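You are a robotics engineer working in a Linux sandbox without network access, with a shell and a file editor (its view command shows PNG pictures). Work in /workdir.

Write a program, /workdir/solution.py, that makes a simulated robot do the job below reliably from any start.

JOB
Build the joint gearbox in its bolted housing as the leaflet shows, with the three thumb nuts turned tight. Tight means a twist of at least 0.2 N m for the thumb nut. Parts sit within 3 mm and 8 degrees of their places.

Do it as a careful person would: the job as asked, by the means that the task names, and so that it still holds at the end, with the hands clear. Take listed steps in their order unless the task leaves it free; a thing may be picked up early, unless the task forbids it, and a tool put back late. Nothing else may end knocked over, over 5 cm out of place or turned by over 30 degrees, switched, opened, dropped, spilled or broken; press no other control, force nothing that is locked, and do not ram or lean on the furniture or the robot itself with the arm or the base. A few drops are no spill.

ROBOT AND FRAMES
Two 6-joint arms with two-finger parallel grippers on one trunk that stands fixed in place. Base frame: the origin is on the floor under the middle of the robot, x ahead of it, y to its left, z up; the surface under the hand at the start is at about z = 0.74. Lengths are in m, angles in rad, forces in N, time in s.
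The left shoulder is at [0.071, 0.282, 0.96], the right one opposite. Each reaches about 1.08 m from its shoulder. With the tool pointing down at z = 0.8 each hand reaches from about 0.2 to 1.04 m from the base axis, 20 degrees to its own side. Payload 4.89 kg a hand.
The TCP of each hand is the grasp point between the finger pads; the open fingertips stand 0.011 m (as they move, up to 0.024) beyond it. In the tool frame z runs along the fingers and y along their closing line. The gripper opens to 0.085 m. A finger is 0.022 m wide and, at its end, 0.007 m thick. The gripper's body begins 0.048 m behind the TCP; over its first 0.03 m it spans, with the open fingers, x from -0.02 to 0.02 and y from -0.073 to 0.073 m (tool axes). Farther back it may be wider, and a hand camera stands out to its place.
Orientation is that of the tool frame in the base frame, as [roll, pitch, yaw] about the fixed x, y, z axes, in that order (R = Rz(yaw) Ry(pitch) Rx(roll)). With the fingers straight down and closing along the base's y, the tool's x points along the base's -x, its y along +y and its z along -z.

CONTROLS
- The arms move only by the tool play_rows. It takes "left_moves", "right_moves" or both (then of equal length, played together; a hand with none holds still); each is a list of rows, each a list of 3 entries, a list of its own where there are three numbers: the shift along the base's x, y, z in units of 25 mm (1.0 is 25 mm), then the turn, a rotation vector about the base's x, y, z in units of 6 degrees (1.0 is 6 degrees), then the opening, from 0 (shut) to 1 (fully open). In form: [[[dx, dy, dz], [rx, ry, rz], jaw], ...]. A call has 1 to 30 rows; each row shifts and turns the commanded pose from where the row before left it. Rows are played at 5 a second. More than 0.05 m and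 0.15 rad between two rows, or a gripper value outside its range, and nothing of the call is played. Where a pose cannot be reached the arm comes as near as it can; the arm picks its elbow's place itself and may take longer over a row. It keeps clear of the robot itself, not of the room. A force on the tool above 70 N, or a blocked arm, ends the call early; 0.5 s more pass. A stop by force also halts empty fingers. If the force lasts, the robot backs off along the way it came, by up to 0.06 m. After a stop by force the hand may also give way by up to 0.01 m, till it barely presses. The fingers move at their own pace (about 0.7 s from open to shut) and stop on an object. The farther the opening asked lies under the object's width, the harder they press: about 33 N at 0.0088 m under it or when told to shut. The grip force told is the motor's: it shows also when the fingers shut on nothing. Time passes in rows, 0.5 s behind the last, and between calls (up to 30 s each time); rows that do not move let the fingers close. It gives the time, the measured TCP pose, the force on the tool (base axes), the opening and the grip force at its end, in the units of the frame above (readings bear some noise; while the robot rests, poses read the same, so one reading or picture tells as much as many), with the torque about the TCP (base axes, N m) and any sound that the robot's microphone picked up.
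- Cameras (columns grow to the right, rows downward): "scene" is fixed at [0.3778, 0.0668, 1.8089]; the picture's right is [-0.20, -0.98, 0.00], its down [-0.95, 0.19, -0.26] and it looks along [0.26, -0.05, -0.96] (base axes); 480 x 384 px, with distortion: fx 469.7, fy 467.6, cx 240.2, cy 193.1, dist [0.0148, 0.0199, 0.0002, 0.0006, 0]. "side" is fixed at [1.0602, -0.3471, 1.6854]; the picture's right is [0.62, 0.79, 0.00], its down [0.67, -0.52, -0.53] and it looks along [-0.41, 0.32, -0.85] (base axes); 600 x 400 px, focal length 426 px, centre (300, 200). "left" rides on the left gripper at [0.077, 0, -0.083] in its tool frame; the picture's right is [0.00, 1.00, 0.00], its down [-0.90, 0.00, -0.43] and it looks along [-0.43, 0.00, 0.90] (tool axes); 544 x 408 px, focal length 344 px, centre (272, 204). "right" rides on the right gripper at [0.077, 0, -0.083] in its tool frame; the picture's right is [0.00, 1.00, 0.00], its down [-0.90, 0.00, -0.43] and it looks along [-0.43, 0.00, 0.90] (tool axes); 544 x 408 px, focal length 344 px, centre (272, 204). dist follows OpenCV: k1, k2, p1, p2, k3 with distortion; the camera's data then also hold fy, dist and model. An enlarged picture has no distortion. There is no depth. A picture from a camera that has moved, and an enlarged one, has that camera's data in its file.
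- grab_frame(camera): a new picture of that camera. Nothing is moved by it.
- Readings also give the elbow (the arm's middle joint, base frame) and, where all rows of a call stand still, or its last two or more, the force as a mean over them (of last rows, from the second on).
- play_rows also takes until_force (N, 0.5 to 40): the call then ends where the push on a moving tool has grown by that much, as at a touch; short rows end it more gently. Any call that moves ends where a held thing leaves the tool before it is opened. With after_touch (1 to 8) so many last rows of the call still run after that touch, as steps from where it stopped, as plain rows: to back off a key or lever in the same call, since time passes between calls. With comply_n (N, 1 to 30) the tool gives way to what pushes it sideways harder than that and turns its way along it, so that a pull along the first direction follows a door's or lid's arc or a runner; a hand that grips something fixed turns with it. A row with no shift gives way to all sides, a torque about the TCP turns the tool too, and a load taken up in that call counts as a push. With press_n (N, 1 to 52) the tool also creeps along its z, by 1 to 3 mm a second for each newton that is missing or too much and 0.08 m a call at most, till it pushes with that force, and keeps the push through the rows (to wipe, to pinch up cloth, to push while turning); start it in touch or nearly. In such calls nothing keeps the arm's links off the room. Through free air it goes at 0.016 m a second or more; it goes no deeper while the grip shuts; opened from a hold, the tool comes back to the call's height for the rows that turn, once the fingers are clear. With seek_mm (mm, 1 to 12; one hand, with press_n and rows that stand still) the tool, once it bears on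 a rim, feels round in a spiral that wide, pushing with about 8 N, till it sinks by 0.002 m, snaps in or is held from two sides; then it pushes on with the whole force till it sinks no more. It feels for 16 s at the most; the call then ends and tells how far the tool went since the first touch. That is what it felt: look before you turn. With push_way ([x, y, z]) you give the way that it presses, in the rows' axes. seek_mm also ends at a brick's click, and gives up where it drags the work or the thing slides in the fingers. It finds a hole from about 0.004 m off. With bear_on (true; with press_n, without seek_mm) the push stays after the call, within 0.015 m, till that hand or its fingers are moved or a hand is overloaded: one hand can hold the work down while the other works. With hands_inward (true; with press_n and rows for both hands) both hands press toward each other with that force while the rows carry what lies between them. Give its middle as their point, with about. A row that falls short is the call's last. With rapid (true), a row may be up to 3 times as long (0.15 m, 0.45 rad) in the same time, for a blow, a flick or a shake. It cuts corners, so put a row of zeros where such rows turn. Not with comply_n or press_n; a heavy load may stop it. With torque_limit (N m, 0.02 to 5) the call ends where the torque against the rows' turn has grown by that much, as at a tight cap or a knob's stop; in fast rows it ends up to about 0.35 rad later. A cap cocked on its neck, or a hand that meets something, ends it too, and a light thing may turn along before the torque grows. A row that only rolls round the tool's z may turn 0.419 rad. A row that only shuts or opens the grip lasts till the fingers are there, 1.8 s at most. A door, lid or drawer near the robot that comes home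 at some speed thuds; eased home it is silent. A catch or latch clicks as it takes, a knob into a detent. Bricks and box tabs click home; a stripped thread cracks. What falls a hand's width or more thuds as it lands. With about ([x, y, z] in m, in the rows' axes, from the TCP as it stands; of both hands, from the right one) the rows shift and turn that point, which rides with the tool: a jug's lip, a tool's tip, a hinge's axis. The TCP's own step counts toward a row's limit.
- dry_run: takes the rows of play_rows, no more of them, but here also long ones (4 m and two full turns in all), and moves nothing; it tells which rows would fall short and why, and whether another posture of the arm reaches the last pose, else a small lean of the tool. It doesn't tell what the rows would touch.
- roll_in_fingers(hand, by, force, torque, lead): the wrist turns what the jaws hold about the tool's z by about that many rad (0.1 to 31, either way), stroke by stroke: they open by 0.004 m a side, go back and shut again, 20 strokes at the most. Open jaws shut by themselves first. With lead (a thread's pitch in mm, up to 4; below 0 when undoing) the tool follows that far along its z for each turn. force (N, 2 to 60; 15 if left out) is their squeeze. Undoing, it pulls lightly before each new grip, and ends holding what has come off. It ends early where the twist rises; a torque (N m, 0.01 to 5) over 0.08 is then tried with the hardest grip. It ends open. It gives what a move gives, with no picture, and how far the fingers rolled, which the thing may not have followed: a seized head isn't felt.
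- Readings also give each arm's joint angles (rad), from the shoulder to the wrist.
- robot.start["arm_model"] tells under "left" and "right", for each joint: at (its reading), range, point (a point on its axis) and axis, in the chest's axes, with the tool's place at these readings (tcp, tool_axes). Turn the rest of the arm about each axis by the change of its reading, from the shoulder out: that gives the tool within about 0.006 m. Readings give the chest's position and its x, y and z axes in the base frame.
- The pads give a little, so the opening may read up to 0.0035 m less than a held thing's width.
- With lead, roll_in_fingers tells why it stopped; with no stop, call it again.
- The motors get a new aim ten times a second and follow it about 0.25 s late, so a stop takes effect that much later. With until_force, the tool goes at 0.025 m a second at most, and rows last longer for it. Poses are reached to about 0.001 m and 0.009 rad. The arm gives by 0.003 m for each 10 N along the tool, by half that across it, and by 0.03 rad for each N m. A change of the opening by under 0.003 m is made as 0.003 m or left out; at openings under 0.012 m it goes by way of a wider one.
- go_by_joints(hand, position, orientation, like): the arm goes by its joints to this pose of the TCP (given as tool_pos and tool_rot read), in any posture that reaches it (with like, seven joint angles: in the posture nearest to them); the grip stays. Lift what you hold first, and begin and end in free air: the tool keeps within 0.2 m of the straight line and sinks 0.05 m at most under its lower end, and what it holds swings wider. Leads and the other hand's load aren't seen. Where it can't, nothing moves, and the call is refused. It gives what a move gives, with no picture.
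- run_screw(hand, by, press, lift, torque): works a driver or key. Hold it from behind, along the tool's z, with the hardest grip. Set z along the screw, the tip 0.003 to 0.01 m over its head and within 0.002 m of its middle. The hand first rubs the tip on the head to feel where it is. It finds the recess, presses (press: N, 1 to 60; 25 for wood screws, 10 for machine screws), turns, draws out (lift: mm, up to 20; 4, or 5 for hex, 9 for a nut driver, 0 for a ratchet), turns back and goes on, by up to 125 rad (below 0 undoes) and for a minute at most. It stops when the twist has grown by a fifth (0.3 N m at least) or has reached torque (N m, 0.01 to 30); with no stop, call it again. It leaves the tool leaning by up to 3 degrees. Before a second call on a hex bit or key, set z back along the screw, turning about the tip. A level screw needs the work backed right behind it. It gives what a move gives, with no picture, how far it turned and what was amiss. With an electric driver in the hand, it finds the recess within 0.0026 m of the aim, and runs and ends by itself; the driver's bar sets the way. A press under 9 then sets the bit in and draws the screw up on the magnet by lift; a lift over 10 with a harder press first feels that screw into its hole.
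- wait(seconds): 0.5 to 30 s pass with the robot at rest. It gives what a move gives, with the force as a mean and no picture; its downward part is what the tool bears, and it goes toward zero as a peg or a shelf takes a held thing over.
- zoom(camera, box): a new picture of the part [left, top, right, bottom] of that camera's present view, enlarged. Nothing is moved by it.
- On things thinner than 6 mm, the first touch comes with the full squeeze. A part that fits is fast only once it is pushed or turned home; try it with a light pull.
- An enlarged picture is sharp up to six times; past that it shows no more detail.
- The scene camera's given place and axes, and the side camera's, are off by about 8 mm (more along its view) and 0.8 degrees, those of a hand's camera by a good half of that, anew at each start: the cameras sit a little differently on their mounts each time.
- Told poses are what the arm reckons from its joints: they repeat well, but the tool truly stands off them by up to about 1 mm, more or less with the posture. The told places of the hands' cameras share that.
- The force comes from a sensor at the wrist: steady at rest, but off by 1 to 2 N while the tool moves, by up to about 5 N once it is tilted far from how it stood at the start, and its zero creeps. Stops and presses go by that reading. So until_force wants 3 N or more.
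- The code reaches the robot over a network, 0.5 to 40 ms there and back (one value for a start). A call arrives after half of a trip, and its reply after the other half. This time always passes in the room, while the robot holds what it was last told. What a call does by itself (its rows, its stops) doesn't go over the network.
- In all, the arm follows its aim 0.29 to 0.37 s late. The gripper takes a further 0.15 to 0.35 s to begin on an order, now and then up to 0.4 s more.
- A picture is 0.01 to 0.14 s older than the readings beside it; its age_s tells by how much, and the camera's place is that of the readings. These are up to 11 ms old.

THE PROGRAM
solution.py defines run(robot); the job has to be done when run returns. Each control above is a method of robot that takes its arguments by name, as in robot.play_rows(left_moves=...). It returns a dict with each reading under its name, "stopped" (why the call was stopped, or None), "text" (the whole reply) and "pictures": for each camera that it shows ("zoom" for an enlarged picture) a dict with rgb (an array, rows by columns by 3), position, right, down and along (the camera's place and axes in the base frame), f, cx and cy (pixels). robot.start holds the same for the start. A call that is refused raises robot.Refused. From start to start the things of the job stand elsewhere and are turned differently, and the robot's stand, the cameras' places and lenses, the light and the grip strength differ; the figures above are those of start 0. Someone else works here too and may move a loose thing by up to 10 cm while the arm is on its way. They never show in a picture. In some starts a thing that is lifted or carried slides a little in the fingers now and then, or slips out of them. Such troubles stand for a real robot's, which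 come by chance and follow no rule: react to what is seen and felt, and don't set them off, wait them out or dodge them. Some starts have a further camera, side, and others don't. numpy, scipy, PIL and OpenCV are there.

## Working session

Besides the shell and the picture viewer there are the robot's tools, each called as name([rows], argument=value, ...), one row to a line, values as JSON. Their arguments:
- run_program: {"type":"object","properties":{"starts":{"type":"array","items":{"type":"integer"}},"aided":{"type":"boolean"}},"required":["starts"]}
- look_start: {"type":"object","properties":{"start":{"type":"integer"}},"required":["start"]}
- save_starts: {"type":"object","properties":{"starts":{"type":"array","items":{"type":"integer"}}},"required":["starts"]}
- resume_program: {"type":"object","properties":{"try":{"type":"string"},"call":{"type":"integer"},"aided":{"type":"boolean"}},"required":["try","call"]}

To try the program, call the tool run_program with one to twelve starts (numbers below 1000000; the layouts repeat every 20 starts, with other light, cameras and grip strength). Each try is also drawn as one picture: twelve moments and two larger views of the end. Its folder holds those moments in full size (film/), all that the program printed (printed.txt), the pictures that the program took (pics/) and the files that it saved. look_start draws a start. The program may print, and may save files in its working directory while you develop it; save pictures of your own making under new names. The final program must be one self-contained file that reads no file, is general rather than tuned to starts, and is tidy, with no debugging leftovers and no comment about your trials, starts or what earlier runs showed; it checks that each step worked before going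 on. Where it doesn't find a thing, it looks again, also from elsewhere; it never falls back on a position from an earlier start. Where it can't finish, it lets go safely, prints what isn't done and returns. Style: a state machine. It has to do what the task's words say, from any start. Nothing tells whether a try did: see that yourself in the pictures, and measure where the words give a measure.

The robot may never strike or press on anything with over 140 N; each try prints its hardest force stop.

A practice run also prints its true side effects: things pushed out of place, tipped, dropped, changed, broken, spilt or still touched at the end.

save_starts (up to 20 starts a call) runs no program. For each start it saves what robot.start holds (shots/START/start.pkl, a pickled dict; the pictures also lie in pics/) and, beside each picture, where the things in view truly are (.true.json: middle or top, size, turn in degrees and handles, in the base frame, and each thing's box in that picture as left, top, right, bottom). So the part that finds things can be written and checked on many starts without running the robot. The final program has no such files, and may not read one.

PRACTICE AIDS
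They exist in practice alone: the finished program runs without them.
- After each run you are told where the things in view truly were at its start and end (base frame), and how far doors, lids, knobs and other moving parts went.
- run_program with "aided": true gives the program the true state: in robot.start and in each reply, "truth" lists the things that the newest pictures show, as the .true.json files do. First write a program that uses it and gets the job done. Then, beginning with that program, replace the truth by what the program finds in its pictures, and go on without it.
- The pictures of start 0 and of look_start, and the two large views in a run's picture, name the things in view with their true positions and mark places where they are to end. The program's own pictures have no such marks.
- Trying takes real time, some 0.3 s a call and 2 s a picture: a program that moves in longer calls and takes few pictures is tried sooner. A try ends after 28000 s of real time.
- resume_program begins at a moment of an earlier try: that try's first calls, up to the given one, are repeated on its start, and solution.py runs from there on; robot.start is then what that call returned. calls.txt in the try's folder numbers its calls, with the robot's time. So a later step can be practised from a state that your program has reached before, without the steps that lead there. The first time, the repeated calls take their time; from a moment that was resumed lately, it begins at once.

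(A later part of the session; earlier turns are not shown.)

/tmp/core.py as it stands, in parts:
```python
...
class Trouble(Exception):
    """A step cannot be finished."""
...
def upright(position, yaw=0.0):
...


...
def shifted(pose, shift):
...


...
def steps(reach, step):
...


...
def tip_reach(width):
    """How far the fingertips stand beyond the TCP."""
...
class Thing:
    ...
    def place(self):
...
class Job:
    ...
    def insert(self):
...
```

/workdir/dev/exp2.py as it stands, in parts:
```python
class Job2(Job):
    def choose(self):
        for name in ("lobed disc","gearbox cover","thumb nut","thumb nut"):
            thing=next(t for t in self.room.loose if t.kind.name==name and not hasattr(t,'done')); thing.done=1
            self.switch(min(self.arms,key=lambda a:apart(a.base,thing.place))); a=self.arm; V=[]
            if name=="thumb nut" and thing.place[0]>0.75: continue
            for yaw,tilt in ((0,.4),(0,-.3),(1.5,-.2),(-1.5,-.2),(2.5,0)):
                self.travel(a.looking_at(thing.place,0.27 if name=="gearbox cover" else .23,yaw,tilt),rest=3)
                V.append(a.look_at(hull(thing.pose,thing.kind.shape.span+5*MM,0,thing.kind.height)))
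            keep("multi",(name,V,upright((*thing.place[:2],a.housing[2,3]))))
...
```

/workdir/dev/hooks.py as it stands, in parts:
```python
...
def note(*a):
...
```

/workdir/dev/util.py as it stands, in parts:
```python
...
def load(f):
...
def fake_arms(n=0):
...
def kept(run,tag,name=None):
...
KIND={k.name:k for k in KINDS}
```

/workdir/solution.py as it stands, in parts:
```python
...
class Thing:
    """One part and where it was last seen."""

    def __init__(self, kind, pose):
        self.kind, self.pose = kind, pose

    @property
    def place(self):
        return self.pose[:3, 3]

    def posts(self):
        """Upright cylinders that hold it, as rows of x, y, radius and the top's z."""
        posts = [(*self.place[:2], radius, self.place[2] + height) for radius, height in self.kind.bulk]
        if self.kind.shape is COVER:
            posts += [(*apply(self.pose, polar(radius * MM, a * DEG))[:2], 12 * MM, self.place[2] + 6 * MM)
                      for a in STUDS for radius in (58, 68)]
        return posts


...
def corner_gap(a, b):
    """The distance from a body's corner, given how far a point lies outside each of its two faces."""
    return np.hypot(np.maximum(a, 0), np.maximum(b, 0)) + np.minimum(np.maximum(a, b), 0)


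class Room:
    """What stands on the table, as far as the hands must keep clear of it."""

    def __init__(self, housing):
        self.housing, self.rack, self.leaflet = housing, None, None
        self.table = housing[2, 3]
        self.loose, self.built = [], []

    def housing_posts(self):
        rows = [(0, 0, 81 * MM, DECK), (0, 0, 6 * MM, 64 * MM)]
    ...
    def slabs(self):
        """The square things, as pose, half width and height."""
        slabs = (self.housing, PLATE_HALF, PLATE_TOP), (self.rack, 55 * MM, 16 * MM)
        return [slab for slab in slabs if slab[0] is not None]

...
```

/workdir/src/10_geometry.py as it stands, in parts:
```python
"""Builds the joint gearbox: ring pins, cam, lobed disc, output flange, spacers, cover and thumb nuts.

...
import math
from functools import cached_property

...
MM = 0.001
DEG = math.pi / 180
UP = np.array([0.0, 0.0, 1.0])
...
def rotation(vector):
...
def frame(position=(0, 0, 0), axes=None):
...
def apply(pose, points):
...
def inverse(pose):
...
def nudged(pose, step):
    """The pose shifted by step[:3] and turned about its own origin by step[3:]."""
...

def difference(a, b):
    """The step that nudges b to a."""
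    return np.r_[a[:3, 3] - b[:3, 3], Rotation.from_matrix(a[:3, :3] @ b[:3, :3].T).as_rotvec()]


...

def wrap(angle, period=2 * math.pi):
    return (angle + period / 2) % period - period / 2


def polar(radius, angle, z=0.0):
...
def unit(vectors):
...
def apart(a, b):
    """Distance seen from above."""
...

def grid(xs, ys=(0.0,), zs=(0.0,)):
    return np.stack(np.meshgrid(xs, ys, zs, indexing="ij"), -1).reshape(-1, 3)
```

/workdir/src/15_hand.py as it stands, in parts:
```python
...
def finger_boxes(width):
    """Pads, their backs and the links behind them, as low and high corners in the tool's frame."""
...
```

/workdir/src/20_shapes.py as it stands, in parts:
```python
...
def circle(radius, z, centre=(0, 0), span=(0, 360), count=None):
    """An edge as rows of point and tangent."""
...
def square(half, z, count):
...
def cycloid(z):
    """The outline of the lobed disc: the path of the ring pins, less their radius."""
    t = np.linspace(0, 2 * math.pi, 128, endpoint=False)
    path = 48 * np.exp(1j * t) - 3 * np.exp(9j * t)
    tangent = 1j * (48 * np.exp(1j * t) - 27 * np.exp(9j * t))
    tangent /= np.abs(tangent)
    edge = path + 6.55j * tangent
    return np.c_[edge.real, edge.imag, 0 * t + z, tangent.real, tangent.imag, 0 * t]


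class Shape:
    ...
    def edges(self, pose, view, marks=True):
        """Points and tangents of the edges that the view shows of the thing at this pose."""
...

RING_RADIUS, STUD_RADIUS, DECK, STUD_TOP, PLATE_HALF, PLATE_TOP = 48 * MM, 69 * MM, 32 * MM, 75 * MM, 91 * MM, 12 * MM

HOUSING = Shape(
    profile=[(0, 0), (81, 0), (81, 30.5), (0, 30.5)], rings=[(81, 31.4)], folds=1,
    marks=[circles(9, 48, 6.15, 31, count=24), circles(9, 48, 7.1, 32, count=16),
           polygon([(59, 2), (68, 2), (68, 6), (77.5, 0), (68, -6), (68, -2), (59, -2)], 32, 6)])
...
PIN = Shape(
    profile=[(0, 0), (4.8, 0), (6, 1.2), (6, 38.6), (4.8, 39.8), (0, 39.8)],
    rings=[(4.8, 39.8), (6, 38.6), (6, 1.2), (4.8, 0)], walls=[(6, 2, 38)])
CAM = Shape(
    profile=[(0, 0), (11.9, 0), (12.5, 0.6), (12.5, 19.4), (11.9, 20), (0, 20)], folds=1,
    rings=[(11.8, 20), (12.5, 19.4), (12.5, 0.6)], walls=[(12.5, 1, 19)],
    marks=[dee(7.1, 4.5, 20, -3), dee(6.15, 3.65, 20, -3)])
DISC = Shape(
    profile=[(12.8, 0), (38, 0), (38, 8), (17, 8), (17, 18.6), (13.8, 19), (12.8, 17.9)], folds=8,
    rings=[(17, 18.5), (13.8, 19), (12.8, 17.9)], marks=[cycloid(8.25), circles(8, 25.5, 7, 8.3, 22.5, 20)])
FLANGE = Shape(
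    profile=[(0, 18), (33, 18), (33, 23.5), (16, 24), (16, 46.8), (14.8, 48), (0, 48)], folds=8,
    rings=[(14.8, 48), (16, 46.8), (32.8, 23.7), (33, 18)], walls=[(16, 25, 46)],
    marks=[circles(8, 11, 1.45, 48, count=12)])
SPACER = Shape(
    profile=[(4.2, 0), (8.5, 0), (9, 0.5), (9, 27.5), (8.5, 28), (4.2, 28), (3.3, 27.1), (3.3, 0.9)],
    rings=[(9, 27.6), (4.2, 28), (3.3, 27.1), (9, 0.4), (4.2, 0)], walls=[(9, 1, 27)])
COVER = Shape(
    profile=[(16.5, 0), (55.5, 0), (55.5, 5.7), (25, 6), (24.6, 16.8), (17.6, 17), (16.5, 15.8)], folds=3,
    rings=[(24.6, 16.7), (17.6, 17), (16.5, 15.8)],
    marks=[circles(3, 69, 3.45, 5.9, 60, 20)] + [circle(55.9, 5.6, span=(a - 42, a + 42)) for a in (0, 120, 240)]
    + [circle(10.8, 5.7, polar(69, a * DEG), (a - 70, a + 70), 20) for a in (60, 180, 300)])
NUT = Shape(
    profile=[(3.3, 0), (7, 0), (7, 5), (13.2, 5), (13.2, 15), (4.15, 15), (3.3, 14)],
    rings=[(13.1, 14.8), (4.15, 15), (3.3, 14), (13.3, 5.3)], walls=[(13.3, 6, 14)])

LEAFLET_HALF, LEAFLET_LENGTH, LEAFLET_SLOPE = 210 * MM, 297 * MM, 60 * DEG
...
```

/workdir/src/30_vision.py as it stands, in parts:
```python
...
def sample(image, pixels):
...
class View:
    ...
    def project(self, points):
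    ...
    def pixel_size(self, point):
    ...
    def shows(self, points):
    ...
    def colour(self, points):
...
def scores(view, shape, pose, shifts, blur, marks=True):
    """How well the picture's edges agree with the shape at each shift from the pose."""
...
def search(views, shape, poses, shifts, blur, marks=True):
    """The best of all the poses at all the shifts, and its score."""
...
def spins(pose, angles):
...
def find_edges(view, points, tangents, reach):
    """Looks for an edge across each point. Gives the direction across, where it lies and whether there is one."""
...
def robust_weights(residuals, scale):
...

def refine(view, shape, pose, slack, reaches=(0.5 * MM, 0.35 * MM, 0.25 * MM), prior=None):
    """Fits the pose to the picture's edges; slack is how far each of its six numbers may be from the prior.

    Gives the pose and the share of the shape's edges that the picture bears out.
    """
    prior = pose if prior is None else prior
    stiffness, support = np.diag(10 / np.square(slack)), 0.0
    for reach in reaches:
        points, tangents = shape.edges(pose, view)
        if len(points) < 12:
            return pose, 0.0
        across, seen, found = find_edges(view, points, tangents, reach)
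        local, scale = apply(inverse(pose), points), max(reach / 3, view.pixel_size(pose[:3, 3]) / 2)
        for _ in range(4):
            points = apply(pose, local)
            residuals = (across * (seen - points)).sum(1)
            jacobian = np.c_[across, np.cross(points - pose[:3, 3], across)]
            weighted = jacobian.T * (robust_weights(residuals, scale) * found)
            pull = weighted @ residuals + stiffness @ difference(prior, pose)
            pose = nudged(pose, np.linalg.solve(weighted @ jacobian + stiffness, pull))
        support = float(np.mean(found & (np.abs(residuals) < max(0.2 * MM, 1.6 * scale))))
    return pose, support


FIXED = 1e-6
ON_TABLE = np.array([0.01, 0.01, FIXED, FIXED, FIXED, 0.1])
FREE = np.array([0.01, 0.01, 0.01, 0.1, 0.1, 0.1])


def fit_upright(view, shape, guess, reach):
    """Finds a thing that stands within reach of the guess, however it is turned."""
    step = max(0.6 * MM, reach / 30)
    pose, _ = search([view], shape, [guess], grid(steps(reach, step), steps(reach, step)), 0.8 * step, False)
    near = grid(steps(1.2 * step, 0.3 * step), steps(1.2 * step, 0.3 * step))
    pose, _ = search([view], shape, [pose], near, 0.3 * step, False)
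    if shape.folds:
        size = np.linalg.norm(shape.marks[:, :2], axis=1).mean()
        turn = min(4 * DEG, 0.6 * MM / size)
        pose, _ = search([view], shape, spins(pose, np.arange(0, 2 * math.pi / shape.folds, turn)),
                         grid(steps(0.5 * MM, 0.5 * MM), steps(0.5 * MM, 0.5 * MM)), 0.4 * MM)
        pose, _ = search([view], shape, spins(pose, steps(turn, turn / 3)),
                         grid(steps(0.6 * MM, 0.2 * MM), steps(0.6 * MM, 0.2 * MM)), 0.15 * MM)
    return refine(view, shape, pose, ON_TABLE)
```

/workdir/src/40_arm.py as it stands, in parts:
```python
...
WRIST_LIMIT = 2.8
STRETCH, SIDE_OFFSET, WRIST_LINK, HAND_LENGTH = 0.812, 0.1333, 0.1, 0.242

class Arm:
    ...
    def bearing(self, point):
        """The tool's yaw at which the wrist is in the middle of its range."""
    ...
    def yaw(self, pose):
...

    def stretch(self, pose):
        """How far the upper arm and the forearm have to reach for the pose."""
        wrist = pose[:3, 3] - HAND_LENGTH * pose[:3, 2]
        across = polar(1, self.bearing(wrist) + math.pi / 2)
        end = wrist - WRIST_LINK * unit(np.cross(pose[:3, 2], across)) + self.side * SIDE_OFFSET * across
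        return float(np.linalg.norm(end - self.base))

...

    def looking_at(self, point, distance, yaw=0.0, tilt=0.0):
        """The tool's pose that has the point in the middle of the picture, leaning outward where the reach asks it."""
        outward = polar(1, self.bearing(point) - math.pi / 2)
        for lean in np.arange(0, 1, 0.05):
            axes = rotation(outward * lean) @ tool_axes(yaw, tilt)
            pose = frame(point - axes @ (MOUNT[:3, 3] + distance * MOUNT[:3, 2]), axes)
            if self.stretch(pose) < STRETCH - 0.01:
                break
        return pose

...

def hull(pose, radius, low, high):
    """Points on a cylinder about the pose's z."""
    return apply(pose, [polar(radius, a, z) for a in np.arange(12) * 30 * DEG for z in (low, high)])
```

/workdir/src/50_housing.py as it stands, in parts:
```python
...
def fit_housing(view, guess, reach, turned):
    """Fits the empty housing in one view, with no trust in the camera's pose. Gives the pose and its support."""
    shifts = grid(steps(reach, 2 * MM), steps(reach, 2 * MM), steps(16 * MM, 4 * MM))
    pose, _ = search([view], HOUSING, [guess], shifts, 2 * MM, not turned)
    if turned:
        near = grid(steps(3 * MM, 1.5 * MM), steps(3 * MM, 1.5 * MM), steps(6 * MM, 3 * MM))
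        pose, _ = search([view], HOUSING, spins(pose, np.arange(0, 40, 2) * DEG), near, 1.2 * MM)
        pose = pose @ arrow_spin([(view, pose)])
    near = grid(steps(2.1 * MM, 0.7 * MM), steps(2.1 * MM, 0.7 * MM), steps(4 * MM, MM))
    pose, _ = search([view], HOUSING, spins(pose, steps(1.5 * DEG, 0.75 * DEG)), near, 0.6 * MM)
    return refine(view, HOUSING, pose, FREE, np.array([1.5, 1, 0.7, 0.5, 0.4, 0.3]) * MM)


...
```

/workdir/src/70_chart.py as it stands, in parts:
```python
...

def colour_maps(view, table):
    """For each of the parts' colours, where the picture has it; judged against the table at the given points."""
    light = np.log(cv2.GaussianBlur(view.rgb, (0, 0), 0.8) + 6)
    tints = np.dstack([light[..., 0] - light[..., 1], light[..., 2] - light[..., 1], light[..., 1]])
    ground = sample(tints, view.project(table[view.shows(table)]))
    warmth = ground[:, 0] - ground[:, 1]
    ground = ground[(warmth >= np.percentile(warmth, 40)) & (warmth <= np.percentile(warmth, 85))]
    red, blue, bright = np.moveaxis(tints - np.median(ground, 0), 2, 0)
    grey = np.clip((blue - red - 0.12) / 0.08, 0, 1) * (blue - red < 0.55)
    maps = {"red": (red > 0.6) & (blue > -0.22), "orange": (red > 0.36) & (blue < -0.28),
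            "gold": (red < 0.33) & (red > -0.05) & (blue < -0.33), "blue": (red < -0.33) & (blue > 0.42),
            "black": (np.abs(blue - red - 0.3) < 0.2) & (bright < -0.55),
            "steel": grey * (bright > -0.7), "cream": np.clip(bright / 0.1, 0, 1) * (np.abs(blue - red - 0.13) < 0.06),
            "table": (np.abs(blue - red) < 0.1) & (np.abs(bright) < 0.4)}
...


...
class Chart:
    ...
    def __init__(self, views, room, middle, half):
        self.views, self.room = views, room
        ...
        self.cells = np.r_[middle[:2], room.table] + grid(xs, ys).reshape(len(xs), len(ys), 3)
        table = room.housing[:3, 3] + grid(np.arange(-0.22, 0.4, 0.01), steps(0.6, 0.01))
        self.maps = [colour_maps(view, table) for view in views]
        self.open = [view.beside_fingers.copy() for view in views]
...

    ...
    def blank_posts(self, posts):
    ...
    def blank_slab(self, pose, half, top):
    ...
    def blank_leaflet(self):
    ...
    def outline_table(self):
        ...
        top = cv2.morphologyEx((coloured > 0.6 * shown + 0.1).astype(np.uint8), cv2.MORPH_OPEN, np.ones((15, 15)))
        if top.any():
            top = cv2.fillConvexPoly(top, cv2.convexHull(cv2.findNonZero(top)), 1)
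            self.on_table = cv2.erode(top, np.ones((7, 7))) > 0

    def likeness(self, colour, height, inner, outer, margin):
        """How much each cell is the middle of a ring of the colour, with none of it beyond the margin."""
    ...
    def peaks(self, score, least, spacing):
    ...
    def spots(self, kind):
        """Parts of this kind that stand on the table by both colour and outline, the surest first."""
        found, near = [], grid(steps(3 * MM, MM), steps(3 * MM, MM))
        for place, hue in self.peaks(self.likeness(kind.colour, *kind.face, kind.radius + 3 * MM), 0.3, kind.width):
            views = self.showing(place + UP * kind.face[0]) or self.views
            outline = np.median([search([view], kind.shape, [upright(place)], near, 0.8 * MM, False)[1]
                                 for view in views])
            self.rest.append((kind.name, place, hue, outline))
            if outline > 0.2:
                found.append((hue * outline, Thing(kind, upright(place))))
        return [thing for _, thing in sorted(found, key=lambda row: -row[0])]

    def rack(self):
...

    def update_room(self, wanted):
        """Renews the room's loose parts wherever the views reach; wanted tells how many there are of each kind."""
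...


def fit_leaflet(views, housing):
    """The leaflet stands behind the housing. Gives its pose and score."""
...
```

View /tmp/m.png

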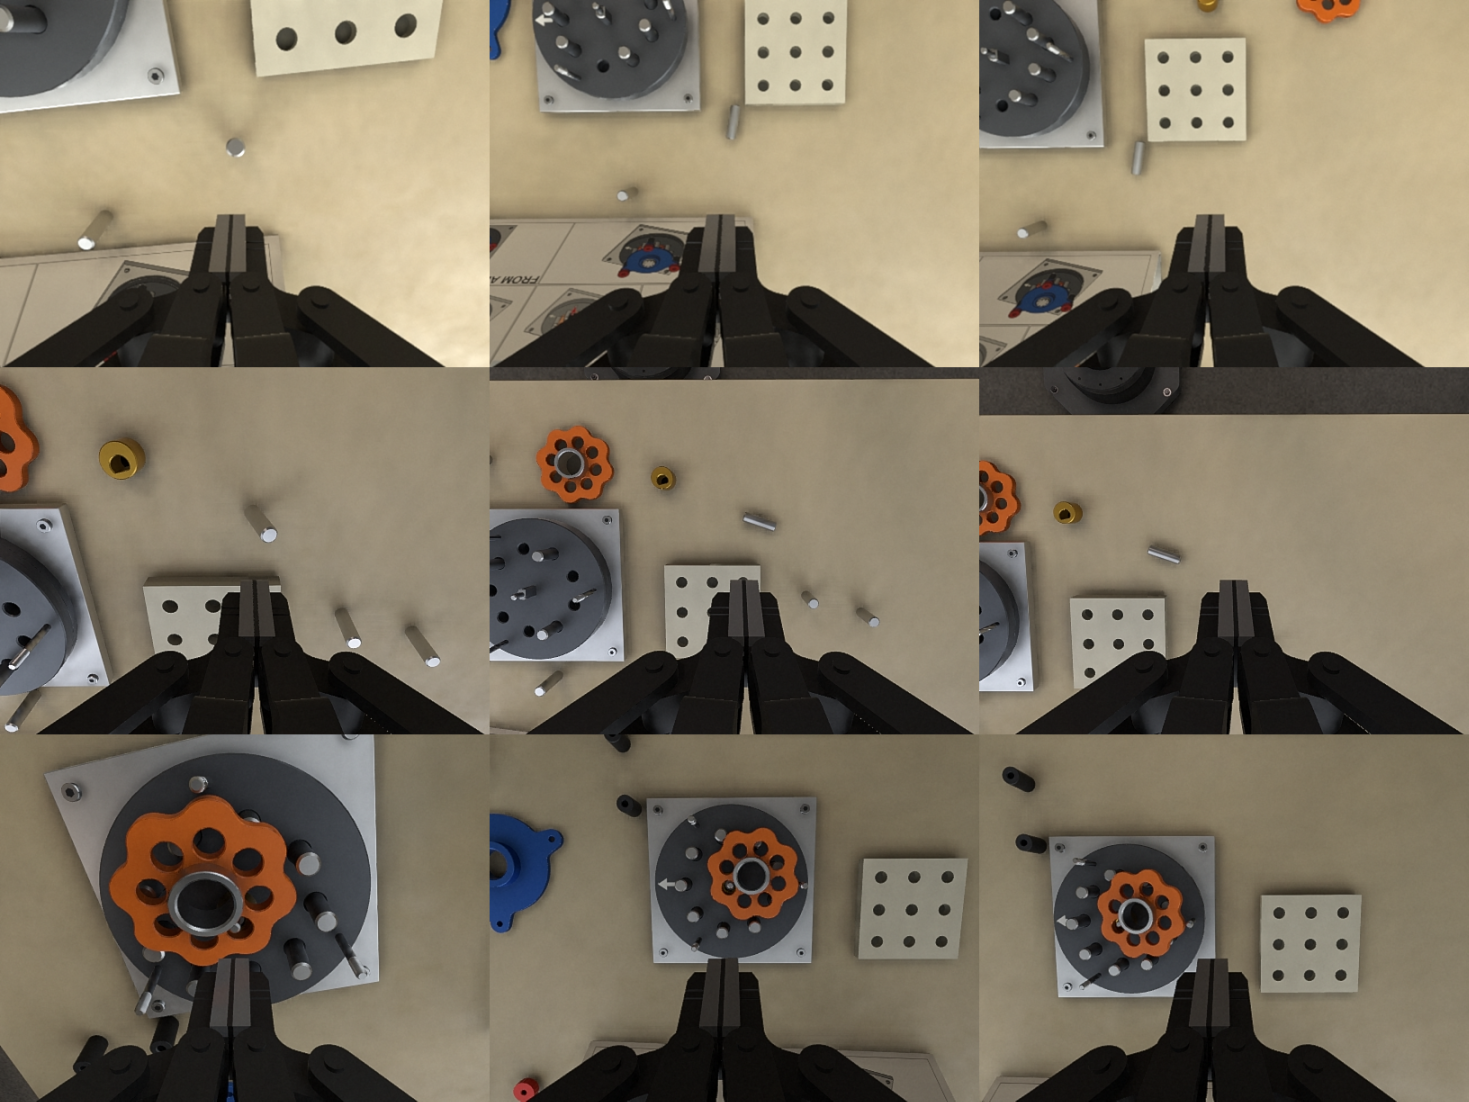

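```bash
cd /workdir && cp -r src /tmp/src_v1 && python3 - <<'E'
import re
def sub(f,a,b,n=1):
    s=open(f).read(); assert a in s,(f,a); open(f,'w').write(s.replace(a,b,n))
# geometry
sub('src/10_geometry.py','from functools import cached_property','from functools import cached_property, lru_cache')
sub('src/10_geometry.py','''def difference(a, b):''','''def swung(pose, point, turn):
    """The pose turned about a point."""
    return frame(point + rotation(turn) @ (pose[:3, 3] - point), rotation(turn) @ pose[:3, :3])


def difference(a, b):''')
sub('src/10_geometry.py','''def wrap(angle''','''def lean_of(pose):
    return math.acos(np.clip(pose[2, 2], -1, 1))


def wrap(angle''')
sub('src/10_geometry.py','''def grid(xs''','''def turn_in(count):
    return np.arange(count) * 2 * math.pi / count


def grid(xs''')
s=open('src/10_geometry.py').read().rstrip('\n')+'''


def hull(pose, radius, low, high):
    """Points on a cylinder about the pose's z."""
    return apply(pose, [polar(radius, a, z) for a in turn_in(12) for z in (low, high)])


'''
open('src/10_geometry.py','w').write(s)
s=open('src/40_arm.py').read(); s=s[:s.index('def hull')]; open('src/40_arm.py','w').write(s)
# shapes
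sub('src/20_shapes.py','rings=[(11.8, 20), (12.5, 19.4), (12.5, 0.6)]','rings=[(11.8, 20), (12.5, 19.4), (12.5, 0.6), (11.8, 0)]')
sub('src/20_shapes.py','rings=[(13.1, 14.8), (4.15, 15), (3.3, 14), (13.3, 5.3)], walls=[(13.3, 6, 14)])','rings=[(13.1, 14.8), (4.15, 15), (3.3, 14), (13.3, 5.3), (6.9, 0.1), (3.8, 0)], walls=[(13.3, 6, 14), (7, 0, 5)])')
s=open('src/30_vision.py').read()
a=s.index('def refine('); b=s.index('FIXED = 1e-6')
s=s[:a]+'''def refine(views, shape, pose, slack, reaches=(0.5, 0.35, 0.25), room=None):
    """Fits the pose to the edges that the pictures show within each reach (mm) in turn.

    slack is how far each of the pose's six numbers may move; what stands in the room hides edges.
    Gives the pose and the share of the shape's edges that the pictures bear out.
    """
    prior, stiffness, support = pose, np.diag(10 / np.square(slack)), 0.0
    for reach in np.array(reaches) * MM:
        rows = []
        for view in views:
            points, tangents = shape.edges(pose, view)
            shown = ~room.hides(points, view.eye) if room else np.ones(len(points), bool)
            if shown.sum() >= 12:
                scale = np.full(shown.sum(), max(reach / 3, view.pixel_size(pose[:3, 3]) / 2))
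                rows.append((points[shown], scale, *find_edges(view, points[shown], tangents[shown], reach)))
        if not rows:
            return pose, 0.0
        points, scale, across, seen, found = map(np.concatenate, zip(*rows))
        local = apply(inverse(pose), points)
        for _ in range(4):
            points = apply(pose, local)
            residuals = (across * (seen - points)).sum(1)
            jacobian = np.c_[across, np.cross(points - pose[:3, 3], across)]
            weighted = jacobian.T * (robust_weights(residuals, scale) * found)
            pull = weighted @ residuals + stiffness @ difference(prior, pose)
            pose = nudged(pose, np.linalg.solve(weighted @ jacobian + stiffness, pull))
        support = float(np.mean(found & (np.abs(residuals) < np.maximum(0.2 * MM, 1.6 * scale))))
    return pose, support


'''+s[b:]
s=s.replace('return refine(view, shape, pose, ON_TABLE)','return refine([view], shape, pose, ON_TABLE)')
open('src/30_vision.py','w').write(s)
sub('src/50_housing.py','return refine(view, HOUSING, pose, FREE, np.array([1.5, 1, 0.7, 0.5, 0.4, 0.3]) * MM)','return refine([view], HOUSING, pose, FREE, (1.5, 1, 0.7, 0.5, 0.4, 0.3))')
E
cat > src/60_parts.py <<'E'
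# ---------------------------------------------------------------- the parts, in the leaflet's order

class Kind:
    """A kind of part; all given in mm.

    seats: (radius, degrees from the arrow, height of the foot) in the housing; entry: how far above its seat it first
    meets anything; grip: (width, height of the fingertips); bulk: (radius, height) cylinders that hold it;
    face: (colour, height, inner radius, outer radius) of what shows from above; body: (radius, height) of rings inside
    the stuff of that colour; topples: by how many degrees it can lean and be told apart, 90 if its ends are alike.
    """

    def __init__(self, name, shape, seats, entry, grip, bulk, face, body, topples):
        self.name, self.shape = name, shape
        self.seats = [frame(polar(radius * MM, angle * DEG, z * MM)) for radius, angle, z in seats]
        self.entry = entry * MM
        self.width, self.tips = np.array(grip) * MM
        self.bulk = np.array(bulk) * MM
        self.radius, self.height = self.bulk.max(0)
        self.size = math.hypot(self.radius, self.height / 2)
        self.colour, self.face = face[0], np.array(face[1:]) * MM
        self.body = np.vstack([circle(radius, z, count=4 + radius // 2)[:, :3] for radius, z in body]) * MM
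        self.topples = topples * DEG
        self.reversible, self.rolls = topples == 90, len(bulk) == 1


STUDS = (60, 180, 300)
THUMB_NUT = Kind("thumb nut", NUT, [(69, a, 66) for a in STUDS], 9, (26.4, 4), [(13.5, 15)],
                 ("red", 13, 5, 12), [(11, 7), (11, 13), (5, 2)], 180)
KINDS = [
    Kind("ring pin", PIN, [(48, 40 * k, 20) for k in range(9)], 12, (12, 24), [(6, 40)],
         ("steel", 40, 0, 4), [(3, z) for z in (3, 14, 26, 37)], 90),
    Kind("cam", CAM, [(3, 0, 32)], 32, (25, 7), [(12.5, 20)],
         ("gold", 17, 7, 11), [(10, 3), (10, 17)], 90),
    Kind("lobed disc", DISC, [(3, 0, 32)], 32, (34, 10.5), [(45, 9), (17, 19)],
         ("orange", 8, 32, 39), [(36, 2), (36, 7)], 60),
    Kind("output flange", FLANGE, [(0, 0, 34)], 24, (32, 32), [(33, 24), (16, 48)],
         ("steel", 24, 0, 30), [(30, 22), (14, 30), (14, 45)], 135),
    Kind("spacer", SPACER, [(69, a, 32) for a in STUDS], 43, (18, 14), [(9, 28)],
         ("black", 24, 0, 7.5), [(7, 3), (7, 14), (7, 25)], 90),
    Kind("gearbox cover", COVER, [(0, 0, 60)], 22, (50, 7.5), [(56, 6), (25, 17)],
         ("blue", 6, 26, 53), [(53, 3), (22, 14)], 60),
    THUMB_NUT,
]


class Thing:
    """One part and where it was last seen."""

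    def __init__(self, kind, pose):
        self.kind = kind
        self.put(pose)

    def put(self, pose):
        """Notes the pose, and upright cylinders that hold the part as rows of x, y, radius and the top's z."""
        self.pose, self.place, self.middle = pose, pose[:3, 3], apply(pose, UP * self.kind.height / 2)
        pieces = [hull(pose, radius, 0, height) for radius, height in self.kind.bulk]
        if self.kind.shape is COVER:
            pieces += [hull(pose @ frame(polar(pitch * MM, a * DEG)), 12 * MM, 0, 6 * MM)
                       for a in STUDS for pitch in (58, 68)]
        self.posts = [(*piece.mean(0)[:2], max(apart(point, piece.mean(0)) for point in piece), piece[:, 2].max())
                      for piece in pieces]


# ---------------------------------------------------------------- keeping clear

def corner_gap(a, b):
    """The distance from a body's corner, given how far a point lies outside each of its two faces."""
    return np.hypot(np.maximum(a, 0), np.maximum(b, 0)) + np.minimum(np.maximum(a, b), 0)


class Room:
    """What stands on the table, as far as the hands must keep clear of it."""

    def __init__(self, housing):
        self.housing, self.rack, self.leaflet, self.edge = housing, None, None, None
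        self.table = housing[2, 3]
        self.loose, self.built = [], []
        rows = [(0, 0, 81 * MM, DECK), (0, 0, 6 * MM, 64 * MM)]
        rows += [(STUD_RADIUS, a, 3 * MM, STUD_TOP) for a in STUDS]
        rows += [(109 * MM, a, 7 * MM, 19 * MM) for a in range(45, 360, 90)]
        self.housing_posts = [(*apply(housing, polar(pitch, a * DEG))[:2], radius, self.table + top)
                              for pitch, a, radius, top in rows]

    def slabs(self):
        """The square things, as pose, half width and height."""
        slabs = (self.housing, PLATE_HALF, PLATE_TOP), (self.rack, RACK_HALF, RACK_TOP)
        return [slab for slab in slabs if slab[0] is not None]

    def footing(self, place):
        """How far above the table a part stands there: the rack's holes have a floor."""
        in_rack = self.rack is not None and np.abs(apply(inverse(self.rack), place)[:2]).max() < RACK_HALF
        return RACK_FLOOR if in_rack else 0.0

    def from_edge(self, place):
        """How far the place lies inside the table's edge."""
        return cv2.pointPolygonTest(self.edge, (float(place[0]), float(place[1])), True)

    def leaflet_gaps(self, points):
        if self.leaflet is None:
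            return np.ones(len(points))
        x, y, z = apply(inverse(self.leaflet), points).T
        sine, cosine = math.sin(LEAFLET_SLOPE), math.cos(LEAFLET_SLOPE)
        face = corner_gap(z * cosine - x * sine, z - LEAFLET_LENGTH * sine)
        return corner_gap(np.abs(y) - LEAFLET_HALF, face) - 3 * MM

    def gaps(self, points, without=None):
        """How far each point is from anything that stands on the table."""
        posts = np.array(self.housing_posts + [post for thing in self.built + self.loose if thing is not without
                                               for post in thing.posts])
        reach = posts[:, 2:3] + 0.08
        near = (posts[:, :2] > points[:, :2].min(0) - reach) & (posts[:, :2] < points[:, :2].max(0) + reach)
        x, y, radius, top = posts[near.all(1)].T
        gaps = corner_gap(np.hypot(points[:, :1] - x, points[:, 1:2] - y) - radius, points[:, 2:] - top)
        gaps = np.minimum(gaps.min(1, initial=1.0), self.leaflet_gaps(points))
        for pose, half, top in self.slabs():
            x, y, z = apply(inverse(pose), points).T
            gaps = np.minimum(gaps, corner_gap(corner_gap(np.abs(x) - half, np.abs(y) - half), z - top))
        return gaps

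    def clearance(self, balls, without=None):
        """The least gap between the balls, rows of place and radius, and anything that stands on the table."""
        return float((self.gaps(balls[:, :3], without) - balls[:, 3]).min())

    def hides(self, points, eye):
        """Which of the points something stands in front of."""
        if not len(points):
            return np.zeros(0, bool)
        rays = points[:, None] + unit(eye - points)[:, None] * np.arange(1, 80, 3)[:, None] * MM
        return (self.gaps(rays.reshape(-1, 3)) < -0.5 * MM).reshape(len(points), -1).any(1)


E
python3 - <<'E'
def sub(f,a,b,n=1):
    s=open(f).read(); assert a in s,(f,a); open(f,'w').write(s.replace(a,b,n))
f='/workdir/src/20_shapes.py'
sub(f,'RING_RADIUS, STUD_RADIUS, DECK, STUD_TOP, PLATE_HALF, PLATE_TOP = 48 * MM, 69 * MM, 32 * MM, 75 * MM, 91 * MM, 12 * MM','''STUD_RADIUS, STUD_TOP, DECK, PLATE_HALF, PLATE_TOP = 69 * MM, 75 * MM, 32 * MM, 91 * MM, 12 * MM
RACK_HALF, RACK_TOP, RACK_FLOOR = 55 * MM, 16 * MM, 5 * MM''')
f='/workdir/src/15_hand.py'
s=open(f).read().rstrip('\n')+'''


@lru_cache(maxsize=64)
def hand_balls(width):
    """Rows of place and radius that cover the hand, in the tool's frame."""
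    balls = []
    for (low, high), step in zip(finger_boxes(width), np.repeat([4, 4, 8, 10], 2) * MM):
        counts = np.ceil((high - low) / (step, step, 13 * MM)).astype(int) + 1
        balls += [(*point, 0) for point in grid(*map(np.linspace, low, high, counts))]
    body = [(0, y, z, 21) for y in (-50, -25, 0, 25, 50) for z in (-65, -85)]
    body += [(0, 0, z, 43) for z in range(-110, -241, -26)] + [(0, 0, -250, 62)]
    body += [(-38, y, z, 18) for y in (-8, 8) for z in (-98, -114)] + [(85, 0, -100, 24), (58, 0, -112, 14)]
    return np.vstack([balls, np.array(body) * MM])


def placed(pose, balls):
    return np.c_[apply(pose, balls[:, :3]), balls[:, 3]]


def lowest(balls):
    return float((balls[:, 2] - balls[:, 3]).min())


'''
open(f,'w').write(s)
f='/workdir/src/40_arm.py'
s=open(f).read()
a=s.index('    def stretch(self'); b=s.index('    def looking_at')
s=s[:a]+'''    def wrist(self, pose):
        """Where the wrist's two links lie: from the hand's end to the bend between them and on to the forearm."""
        start = pose[:3, 3] - HAND_LENGTH * pose[:3, 2]
        across = polar(1, self.bearing(start) + math.pi / 2)
        bend = start - WRIST_LINK * unit(np.cross(pose[:3, 2], across))
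        return start, bend, bend + self.side * SIDE_OFFSET * across

    def stretch(self, pose):
        """How far the upper arm and the forearm have to reach for the pose."""
        return float(np.linalg.norm(self.wrist(pose)[2] - self.base))

    def twist(self, pose):
        """How far the last joint is from the middle of its range."""
        start, bend, _ = self.wrist(pose)
        x, y, _ = (bend - start) @ pose[:3, :3]
        return max(abs(math.atan2(y, x)), abs(self.yaw(pose) - self.bearing(pose[:3, 3])))

    def reaches(self, pose):
        room_to_fold = min(apart(point, self.base) for point in (pose[:3, 3], self.wrist(pose)[0])) > 0.24
        return room_to_fold and 0.15 < self.stretch(pose) < STRETCH and self.twist(pose) < WRIST_LIMIT

    def balls(self, pose, width):
        """Rows of place and radius that cover the hand and the wrist at the pose."""
        return np.vstack([placed(pose, hand_balls(round(width, 3))), np.c_[self.wrist(pose)[1:], [WRIST_RADIUS] * 2]])

'''+s[b:]
s=s.replace('STRETCH, SIDE_OFFSET, WRIST_LINK, HAND_LENGTH = 0.812, 0.1333, 0.1, 0.242','STRETCH, SIDE_OFFSET, WRIST_LINK, WRIST_RADIUS, HAND_LENGTH = 0.812, 0.1333, 0.1, 0.07, 0.242')
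open(f,'w').write(s)
E
python3 - <<'E'
import pickle
s=pickle.load(open('/workdir/shots/0/start.pkl','rb'))
m=s['arm_model']['left']
for k,v in m.items(): print(k,v)
E
python3 - <<'E'
import sys; sys.path.insert(0,'/workdir/dev')
from util import *
print(len(hand_balls(.024)))
for a in fake_arms(0):
    print(a.twist(a.pose), a.readings[a.name+'_joint angles'])
E
```

```text
at [-0.08011, 0.33929, 0.0, 1.48737, 1.82753, 1.57149, -0.08151]
range [[-2.96706, 2.96706], [-1.65806, 1.95477], [0.0, 0.0], [0.03491, 2.86234], [-1.15192, 4.76475], [-2.96706, 2.96706], [-3.05433, 3.05433]]
point [[0.06, 0.42, 0.0], [0.0711, 0.2824, 0.0], [0.0711, 0.2824, 0.0], [0.2016, 0.4243, 0.4008], [0.5796, 0.4547, 0.3016], [0.5898, 0.3281, 0.3016], [0.6895, 0.3362, 0.2017]]
axis [[0.0, 0.0, -1.0], [-0.0801, 0.9968, 0.0], [0.0, 0.0, 0.0], [-0.0801, 0.9968, 0.0], [0.0801, -0.9968, 0.0], [0.9968, 0.0801, 0.0009], [-0.0008, -0.0008, 1.0]]
slides [False, False, False, False, False, False, False]
tcp [0.6896, 0.3363, 0.0596]
tool_axes [[-1.0, 0.0014, -0.0008], [0.0014, 1.0, 0.0008], [0.0008, 0.0008, -1.0]]
641
0.08134219365930173 [-0.08, 0.339, 0.0, 1.487, 1.827, 1.571, -0.082]
0.030140608356899568 [0.03, 0.216, 0.0, 1.457, 1.674, 1.571, 0.03]
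```

```bash
cd /workdir && python3 - <<'E'
def sub(f,a,b,n=1):
    s=open(f).read(); assert a in s,(f,a); open(f,'w').write(s.replace(a,b,n))
f='src/70_chart.py'
sub(f,'''def colour_maps(view, table):
    """For each of the parts' colours, where the picture has it; judged against the table at the given points."""
''','''def colour_maps(view, room):
    """For each of the parts' colours, where the picture has it, judged against the table's own."""
    table = room.housing[:3, 3] + grid(np.arange(-0.22, 0.4, 0.01), steps(0.7, 0.01))
''')
sub(f,'''        table = room.housing[:3, 3] + grid(np.arange(-0.22, 0.4, 0.01), steps(0.6, 0.01))
        self.maps = [colour_maps(view, table) for view in views]''','''        self.maps = [colour_maps(view, room) for view in views]''')
sub(f,'''        if top.any():
            top = cv2.fillConvexPoly(top, cv2.convexHull(cv2.findNonZero(top)), 1)
            self.on_table = cv2.erode(top, np.ones((7, 7))) > 0
''','''        if not top.any():
            raise Trouble("the table does not show")
        corners = cv2.convexHull(cv2.findNonZero(top))[:, 0]
        self.on_table = cv2.erode(cv2.fillConvexPoly(top, corners, 1), np.ones((7, 7))) > 0
        return self.cells[corners[:, 1], corners[:, 0], :2].astype(np.float32)
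''')
sub(f,'''            self.rest.append((kind.name, place, hue, outline))
''','')
sub(f,'found.append((hue * outline, Thing(kind, upright(place))))','found.append((hue * outline, Thing(kind, upright(place + UP * self.room.footing(place)))))')
sub(f,'''        for place, hue in self.peaks(self.likeness(kind.colour, *kind.face, kind.radius + 3 * MM), 0.3, kind.width):
''','''        for place, hue in self.peaks(self.likeness(kind.colour, *kind.face, kind.radius + 3 * MM), 0.3, kind.width):
''')
s=open(f).read()
a=s.index('    def update_room'); b=s.index('def fit_leaflet')
s=s[:a]+'''    def furnish(self):
        """Enters the rack, the table's edge and the standing parts into the room."""
        room = self.room
        room.rack = self.rack()
        self.blank_posts(room.housing_posts)
        self.blank_slab(*room.slabs()[0])
        self.blank_leaflet()
        room.edge = self.outline_table()
        room.loose = []
        for kind in sorted(KINDS, key=lambda kind: -kind.radius):
            for thing in self.spots(kind)[:len(kind.seats)]:
                if kind.shape is COVER:
                    thing.put(search(self.views, COVER, spins(thing.pose, np.arange(0, 120, 3) * DEG),
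                                     grid(steps(4 * MM, 2 * MM), steps(4 * MM, 2 * MM)), 1.5 * MM)[0])
                room.loose.append(thing)
                self.blank_posts(thing.posts)


'''+s[b:]
open(f,'w').write(s)
E
cat > src/75_hunt.py <<'E'
# ---------------------------------------------------------------- finding a part that may lie anywhere, in any pose

def cube(reach, step):
    return grid(*[steps(reach, step)] * 3)


def leanings(kind, middle):
    """Poses of a part with its middle at the place, spread evenly over the ways it can lean."""
    step = np.clip(5.5 * MM / kind.size, 15 * DEG, 22.5 * DEG)
    return [frame(middle, rotation(UP * heading) @ rotation((0, lean, 0))) @ frame(-UP * kind.height / 2)
            for lean in np.linspace(0, kind.topples, round(kind.topples / step) + 1)
            for heading in turn_in(max(1, round(2 * math.pi * math.sin(lean) / step)))]


class Hunt:
    """Looks for a part of one kind in a set of views, by its edges and, if the views are wide, by its colour."""
    STEP, PATCH = 3 * MM, 48 * MM

    def __init__(self, views, room, kind, wide):
        self.views, self.room, self.kind = views, room, kind
        self.hues = [colour_maps(view, room)[kind.colour] * view.beside_fingers for view in views] if wide else []

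    def best(self, poses, shifts, blur, marks=False):
        """The best of all the poses at all the shifts, and its score."""
        table = np.zeros((len(poses), len(shifts)))
        for row, pose in zip(table, poses):
            for view in self.views:
                row += scores(view, self.kind.shape, pose, shifts, blur, marks)
            for view, hue in zip(self.views, self.hues):
                row += sample(hue, view.project(apply(pose, self.kind.body) + shifts[:, None])).mean(1)
        i, j = np.unravel_index(table.argmax(), table.shape)
        return shifted(poses[i], shifts[j]), float(table[i, j])

    def polish(self, pose, blurs, marks=False):
        for blur in np.array(blurs) * MM:
            turns = steps(1, 1) * blur / self.kind.size
            turns = grid(turns, turns, turns if marks else (0.0,)) @ pose[:3, :3].T
            middle = apply(pose, UP * self.kind.height / 2)
            pose, score = self.best([swung(pose, middle, turn) for turn in turns], cube(2 * blur, blur), blur, marks)
        return pose, score

    def places(self, middle, reach):
        """Where the part's middle may be, by the colour there and by what it could rest on; and how likely."""
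        kind, room = self.kind, self.room
        cells = np.r_[middle[:2], room.table] + grid(steps(reach, self.STEP), steps(reach, self.STEP),
                                                     np.arange(6 * MM, 0.125, self.STEP))
        votes, voters = np.zeros((2, len(cells)))
        for view, hue in zip(self.views, self.hues):
            spread, pixels = 0.6 * kind.radius / view.pixel_size(cells[len(cells) // 2]), view.project(cells)
            votes += sample(cv2.GaussianBlur(hue, (0, 0), spread), pixels)
            voters += sample(view.beside_fingers, pixels)
        votes /= np.maximum(voters, 2.5)
        cells, votes = cells[votes > 0.22], votes[votes > 0.22]
        if not len(cells):
            return cells, votes
        gaps = np.concatenate([room.gaps(some) for some in np.array_split(cells, len(cells) // 5000 + 1)])
        rests = (gaps > (3 * MM if kind.shape is PIN else -4 * MM))
        rests &= np.minimum(gaps, cells[:, 2] - room.table) < kind.size + self.STEP
        return cells[rests], votes[rests]

    def guesses(self, middle, reach):
        """Poses that the views suggest within reach of the middle, the likeliest first."""
        cells, votes = self.places(middle, reach)
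        found = []
        while len(cells) and len(found) < 16:
            centre = cells[votes.argmax()]
            patch = np.abs(cells - centre).max(1) < max(self.PATCH / 2, self.kind.size)
            likeliest = cells[patch][np.argsort(-votes[patch])[:500]]
            pose, _ = self.best(leanings(self.kind, centre), likeliest - centre, 1.5 * MM)
            pose, score = self.polish(pose, (2, 1.5, 1, 1))
            seen = sum(view.shows(centre) for view in self.views)
            found.append((score / max(seen, 2.5), pose))
            cells, votes = cells[~patch], votes[~patch]
        note("guesses", [round(score, 2) for score, _ in found])
        return [pose for score, pose in sorted(found, key=lambda row: -row[0]) if score > 0.5]

    def fit(self, guess):
        """The pose near the guess that enlarged views bear out, and its support."""
        shape = self.kind.shape
        pose, _ = self.polish(guess, (1.5, 1.5, 1, 0.6))
        if shape.folds:
            pose, _ = self.best(spins(pose, turn_in(120)[:120 // shape.folds]), cube(MM, MM), 1.2 * MM, True)
            pose, _ = self.polish(pose, (1.5, 1.5, 1, 1, 0.6), True)
        pose, _ = refine(self.views, shape, pose, FREE, (1, 0.7, 0.5), self.room)
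        supports = [refine([view], shape, pose, SLIGHT, room=self.room)[1] for view in self.views]
        note("fit", np.array(supports))
        return pose, float(np.median(supports))


def fit_held(view, kind, hold):
    """The part's pose in the tool's frame, after any slide or swing between the pads."""
    view.holding = True
    pose, pads = view.tool @ hold, apply(view.tool, UP * (tip_reach(kind.width) - 6 * MM))
    _, as_gripped = refine([view], kind.shape, pose, SLIGHT)
    poses = [swung(pose, pads, view.tool[:3, 1] * angle) for angle in steps(12, 2) * DEG]
    shifts = grid(steps(3, 0.5), steps(0.5, 0.5), np.arange(-12, 8, 0.5)) * MM @ pose[:3, :3].T
    moved, support = refine([view], kind.shape, search([view], kind.shape, poses, shifts, 0.3 * MM)[0], FREE / 10)
    step = difference(moved, pose)
    note("held", kind.name, step * 1000, as_gripped, support)
    plain = np.linalg.norm(step[:3]) > 1.2 * MM or np.linalg.norm(step[3:]) > 0.03
    return inverse(view.tool) @ moved if plain and support > max(0.5, as_gripped + 0.1) else hold


E
python3 - <<'E'
f='/workdir/src/30_vision.py'
s=open(f).read()
s=s.replace("FREE = np.array([0.01, 0.01, 0.01, 0.1, 0.1, 0.1])\n","FREE = np.array([0.01, 0.01, 0.01, 0.1, 0.1, 0.1])\nSLIGHT = np.array([0.001, 0.001, 0.0003, 0.003, 0.003, 0.01])\n")
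open(f,'w').write(s)
E
cat > dev/util_add.py <<'E'
E
rm dev/util_add.py; sed -i 's/^from core import \*/import core\ncore.note=lambda *a: LOG.append(a)\ncore.keep=lambda *a: None\nLOG=[]\nfrom core import */' dev/util.py
cat > /tmp/a.py <<'E'
import sys; sys.path.insert(0,'/workdir/dev')
from util import *
import collections
R=collections.defaultdict(list); t0=time.time()
for run in sorted(os.listdir('/workdir/runs')):
    if run[:3] not in('012','013'): continue
    for name,v,hold in kept(run,'held'):
        h=fit_held(v,KIND[name],hold); l=LOG[-1]
        R[name].append((*l[2],l[3],l[4]))
        if h is not hold or l[4]<.6 or l[3]<.55: print(run,l,h is not hold)
print(time.time()-t0)
for k,v in R.items(): print(k,np.percentile(v,[2,50,98],axis=0))
E
python3 /tmp/a.py
```

```text
012_start1 ('held', 'ring pin', array([ 0.32, -0.88, -0.23, -7.39, -0.21,  0.  ]), 0.5267175572519084, 0.7009345794392523) False
012_start1 ('held', 'ring pin', array([ 0.32,  0.38, -0.48,  7.35,  8.21, -0.03]), 0.5419847328244275, 0.7333333333333333) False
012_start1 ('held', 'ring pin', array([ 0.23,  0.15,  0.06, 10.6 ,  3.81,  0.  ]), 0.45038167938931295, 0.75) False
012_start3 ('held', 'ring pin', array([-0.92,  1.21,  2.59,  2.42,  6.49,  0.01]), 0.576271186440678, 0.7857142857142857) True
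012_start3 ('held', 'ring pin', array([ 1.07,  0.47, -1.01, -8.98, -1.6 , -0.03]), 0.7, 0.8813559322033898) True
012_start4 ('held', 'spacer', array([  0.5 ,   0.47,  -1.29, -20.68,  34.48,  -0.14]), 0.764367816091954, 0.8786127167630058) True
012_start5 ('held', 'spacer', array([  0.89,  -0.05,  -1.44, -22.19,  31.21,  -0.2 ]), 0.6666666666666666, 0.815068493150685) True
012_start5 ('held', 'spacer', array([ 0.15, -0.55, -1.1 , 25.42, 27.43, -0.07]), 0.7315436241610739, 0.8657718120805369) True
012_start6 ('held', 'ring pin', array([ 0.66,  1.01, -1.06, -4.08, -8.07,  0.  ]), 0.496, 0.7457627118644068) True
012_start6 ('held', 'spacer', array([  0.65,   0.26,  -1.44, -21.66,  34.12,  -0.  ]), 0.6994219653179191, 0.85) True
012_start8 ('held', 'ring pin', array([ 0.57, -0.67, -1.11, -7.78,  2.26,  0.  ]), 0.5932203389830508, 0.8141592920353983) True
013_start10 ('held', 'ring pin', array([ 1.06,  0.2 , -1.5 , 11.2 , -1.09, -0.05]), 0.5267175572519084, 0.717948717948718) True
013_start10 ('held', 'ring pin', array([-0.69, -0.02, -0.08, -3.17, 13.46, -0.02]), 0.528, 0.8389830508474576) False
013_start10 ('held', 'lobed disc', array([-0.28,  0.89,  0.05, -3.13, -1.25,  3.72]), 0.34541062801932365, 0.8837772397094431) False
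013_start11 ('held', 'ring pin', array([ 0.67, -0.4 , -1.45, 10.43, -0.32,  0.03]), 0.6929133858267716, 0.7966101694915254) True
013_start13 ('held', 'ring pin', array([ 1.52, -0.17, -5.97,  6.74, -4.1 ,  0.03]), 0.4083333333333333, 0.8512396694214877) True
013_start13 ('held', 'ring pin', array([  0.21,  -0.91,  -0.86,   3.24, -12.13,  -0.01]), 0.7008547008547008, 0.8508771929824561) True
013_start14 ('held', 'ring pin', array([  2.95,  -1.2 ,  -8.1 ,  -7.32, -35.68,  -0.06]), 0.3826086956521739, 0.625) True
013_start16 ('held', 'ring pin', array([ 0.48, -2.45, -2.39, -4.63,  1.06, -0.02]), 0.6829268292682927, 0.5950413223140496) False
013_start17 ('held', 'ring pin', array([ 0.64, -0.04, -1.36,  4.06,  1.4 ,  0.  ]), 0.6564885496183206, 0.7886178861788617) True
013_start18 ('held', 'ring pin', array([ 0.34, -0.4 , -2.13,  0.26, -0.86,  0.  ]), 0.44761904761904764, 0.8695652173913043) True
013_start18 ('held', 'ring pin', array([ 0.82, -0.47, -1.08,  2.54,  2.52, -0.  ]), 0.773109243697479, 0.8974358974358975) True
013_start19 ('held', 'ring pin', array([-0.64, -0.1 ,  0.1 , -3.04, 10.8 , -0.01]), 0.5344827586206896, 0.7837837837837838) False
013_start19 ('held', 'spacer', array([ 0.63, -0.13, -1.59, 17.52, 35.3 ,  0.38]), 0.756578947368421, 0.8881578947368421) True
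013_start9 ('held', 'ring pin', array([ 0.73, -0.35, -1.7 ,  8.29,  0.15, -0.06]), 0.5897435897435898, 0.7155172413793104) True
165.3536913394928
ring pin [[ -0.36  -1.19  -2.99 -11.71 -12.01  -0.06   0.46   0.63]
 [  0.32  -0.16  -0.47   2.1   -0.75   0.     0.76   0.8 ]
 [  1.46   0.47   0.5   12.62  10.62   0.05   0.93   0.93]]
cam [[-0.23 -0.34 -0.24 -3.14 -5.45 -1.07  0.79  0.79]
 [-0.   -0.    0.05  1.35 -1.46 -0.66  0.84  0.84]
 [ 0.42  0.44  0.35  4.81  2.91  1.82  0.87  0.87]]
lobed disc [[-0.34 -0.18 -0.06 -4.77 -3.67 -3.17  0.46  0.8 ]
 [-0.13  0.13  0.34 -1.92 -1.08 -0.84  0.83  0.84]
 [ 0.2   0.79  0.59  1.48  0.74  3.15  0.88  0.89]]
output flange [[-0.65 -0.33 -0.04 -3.19 -4.41 -2.22  0.82  0.83]
 [ 0.01  0.01  0.29  0.52 -0.76 -0.08  0.84  0.84]
 [ 0.44  0.36  0.8   3.16  2.09  1.16  0.87  0.87]]
spacer [[ -0.36  -0.73  -1.87 -42.44  -7.22  -0.28   0.67   0.73]
 [  0.34   0.08  -1.46 -20.09  32.21  -0.     0.82   0.83]
 [  0.83   1.03   0.15  27.59  36.74   0.47   0.9    0.89]]
gearbox cover [[-0.57 -0.71  0.05 -3.29 -3.83 -4.21  0.67  0.68]
 [-0.17 -0.17  0.34  1.42 -0.74 -0.15  0.8   0.8 ]
 [ 0.36  0.18  0.69  3.21  2.01  4.92  0.83  0.83]]
thumb nut [[ -0.4   -0.4   -0.21  -8.64 -10.49  -0.04   0.86   0.87]
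 [ -0.     0.04   0.2   -1.52  -0.34   0.     0.94   0.95]
 [  0.47   0.46   0.8   14.7    9.69   0.04   0.98   0.99]]
```

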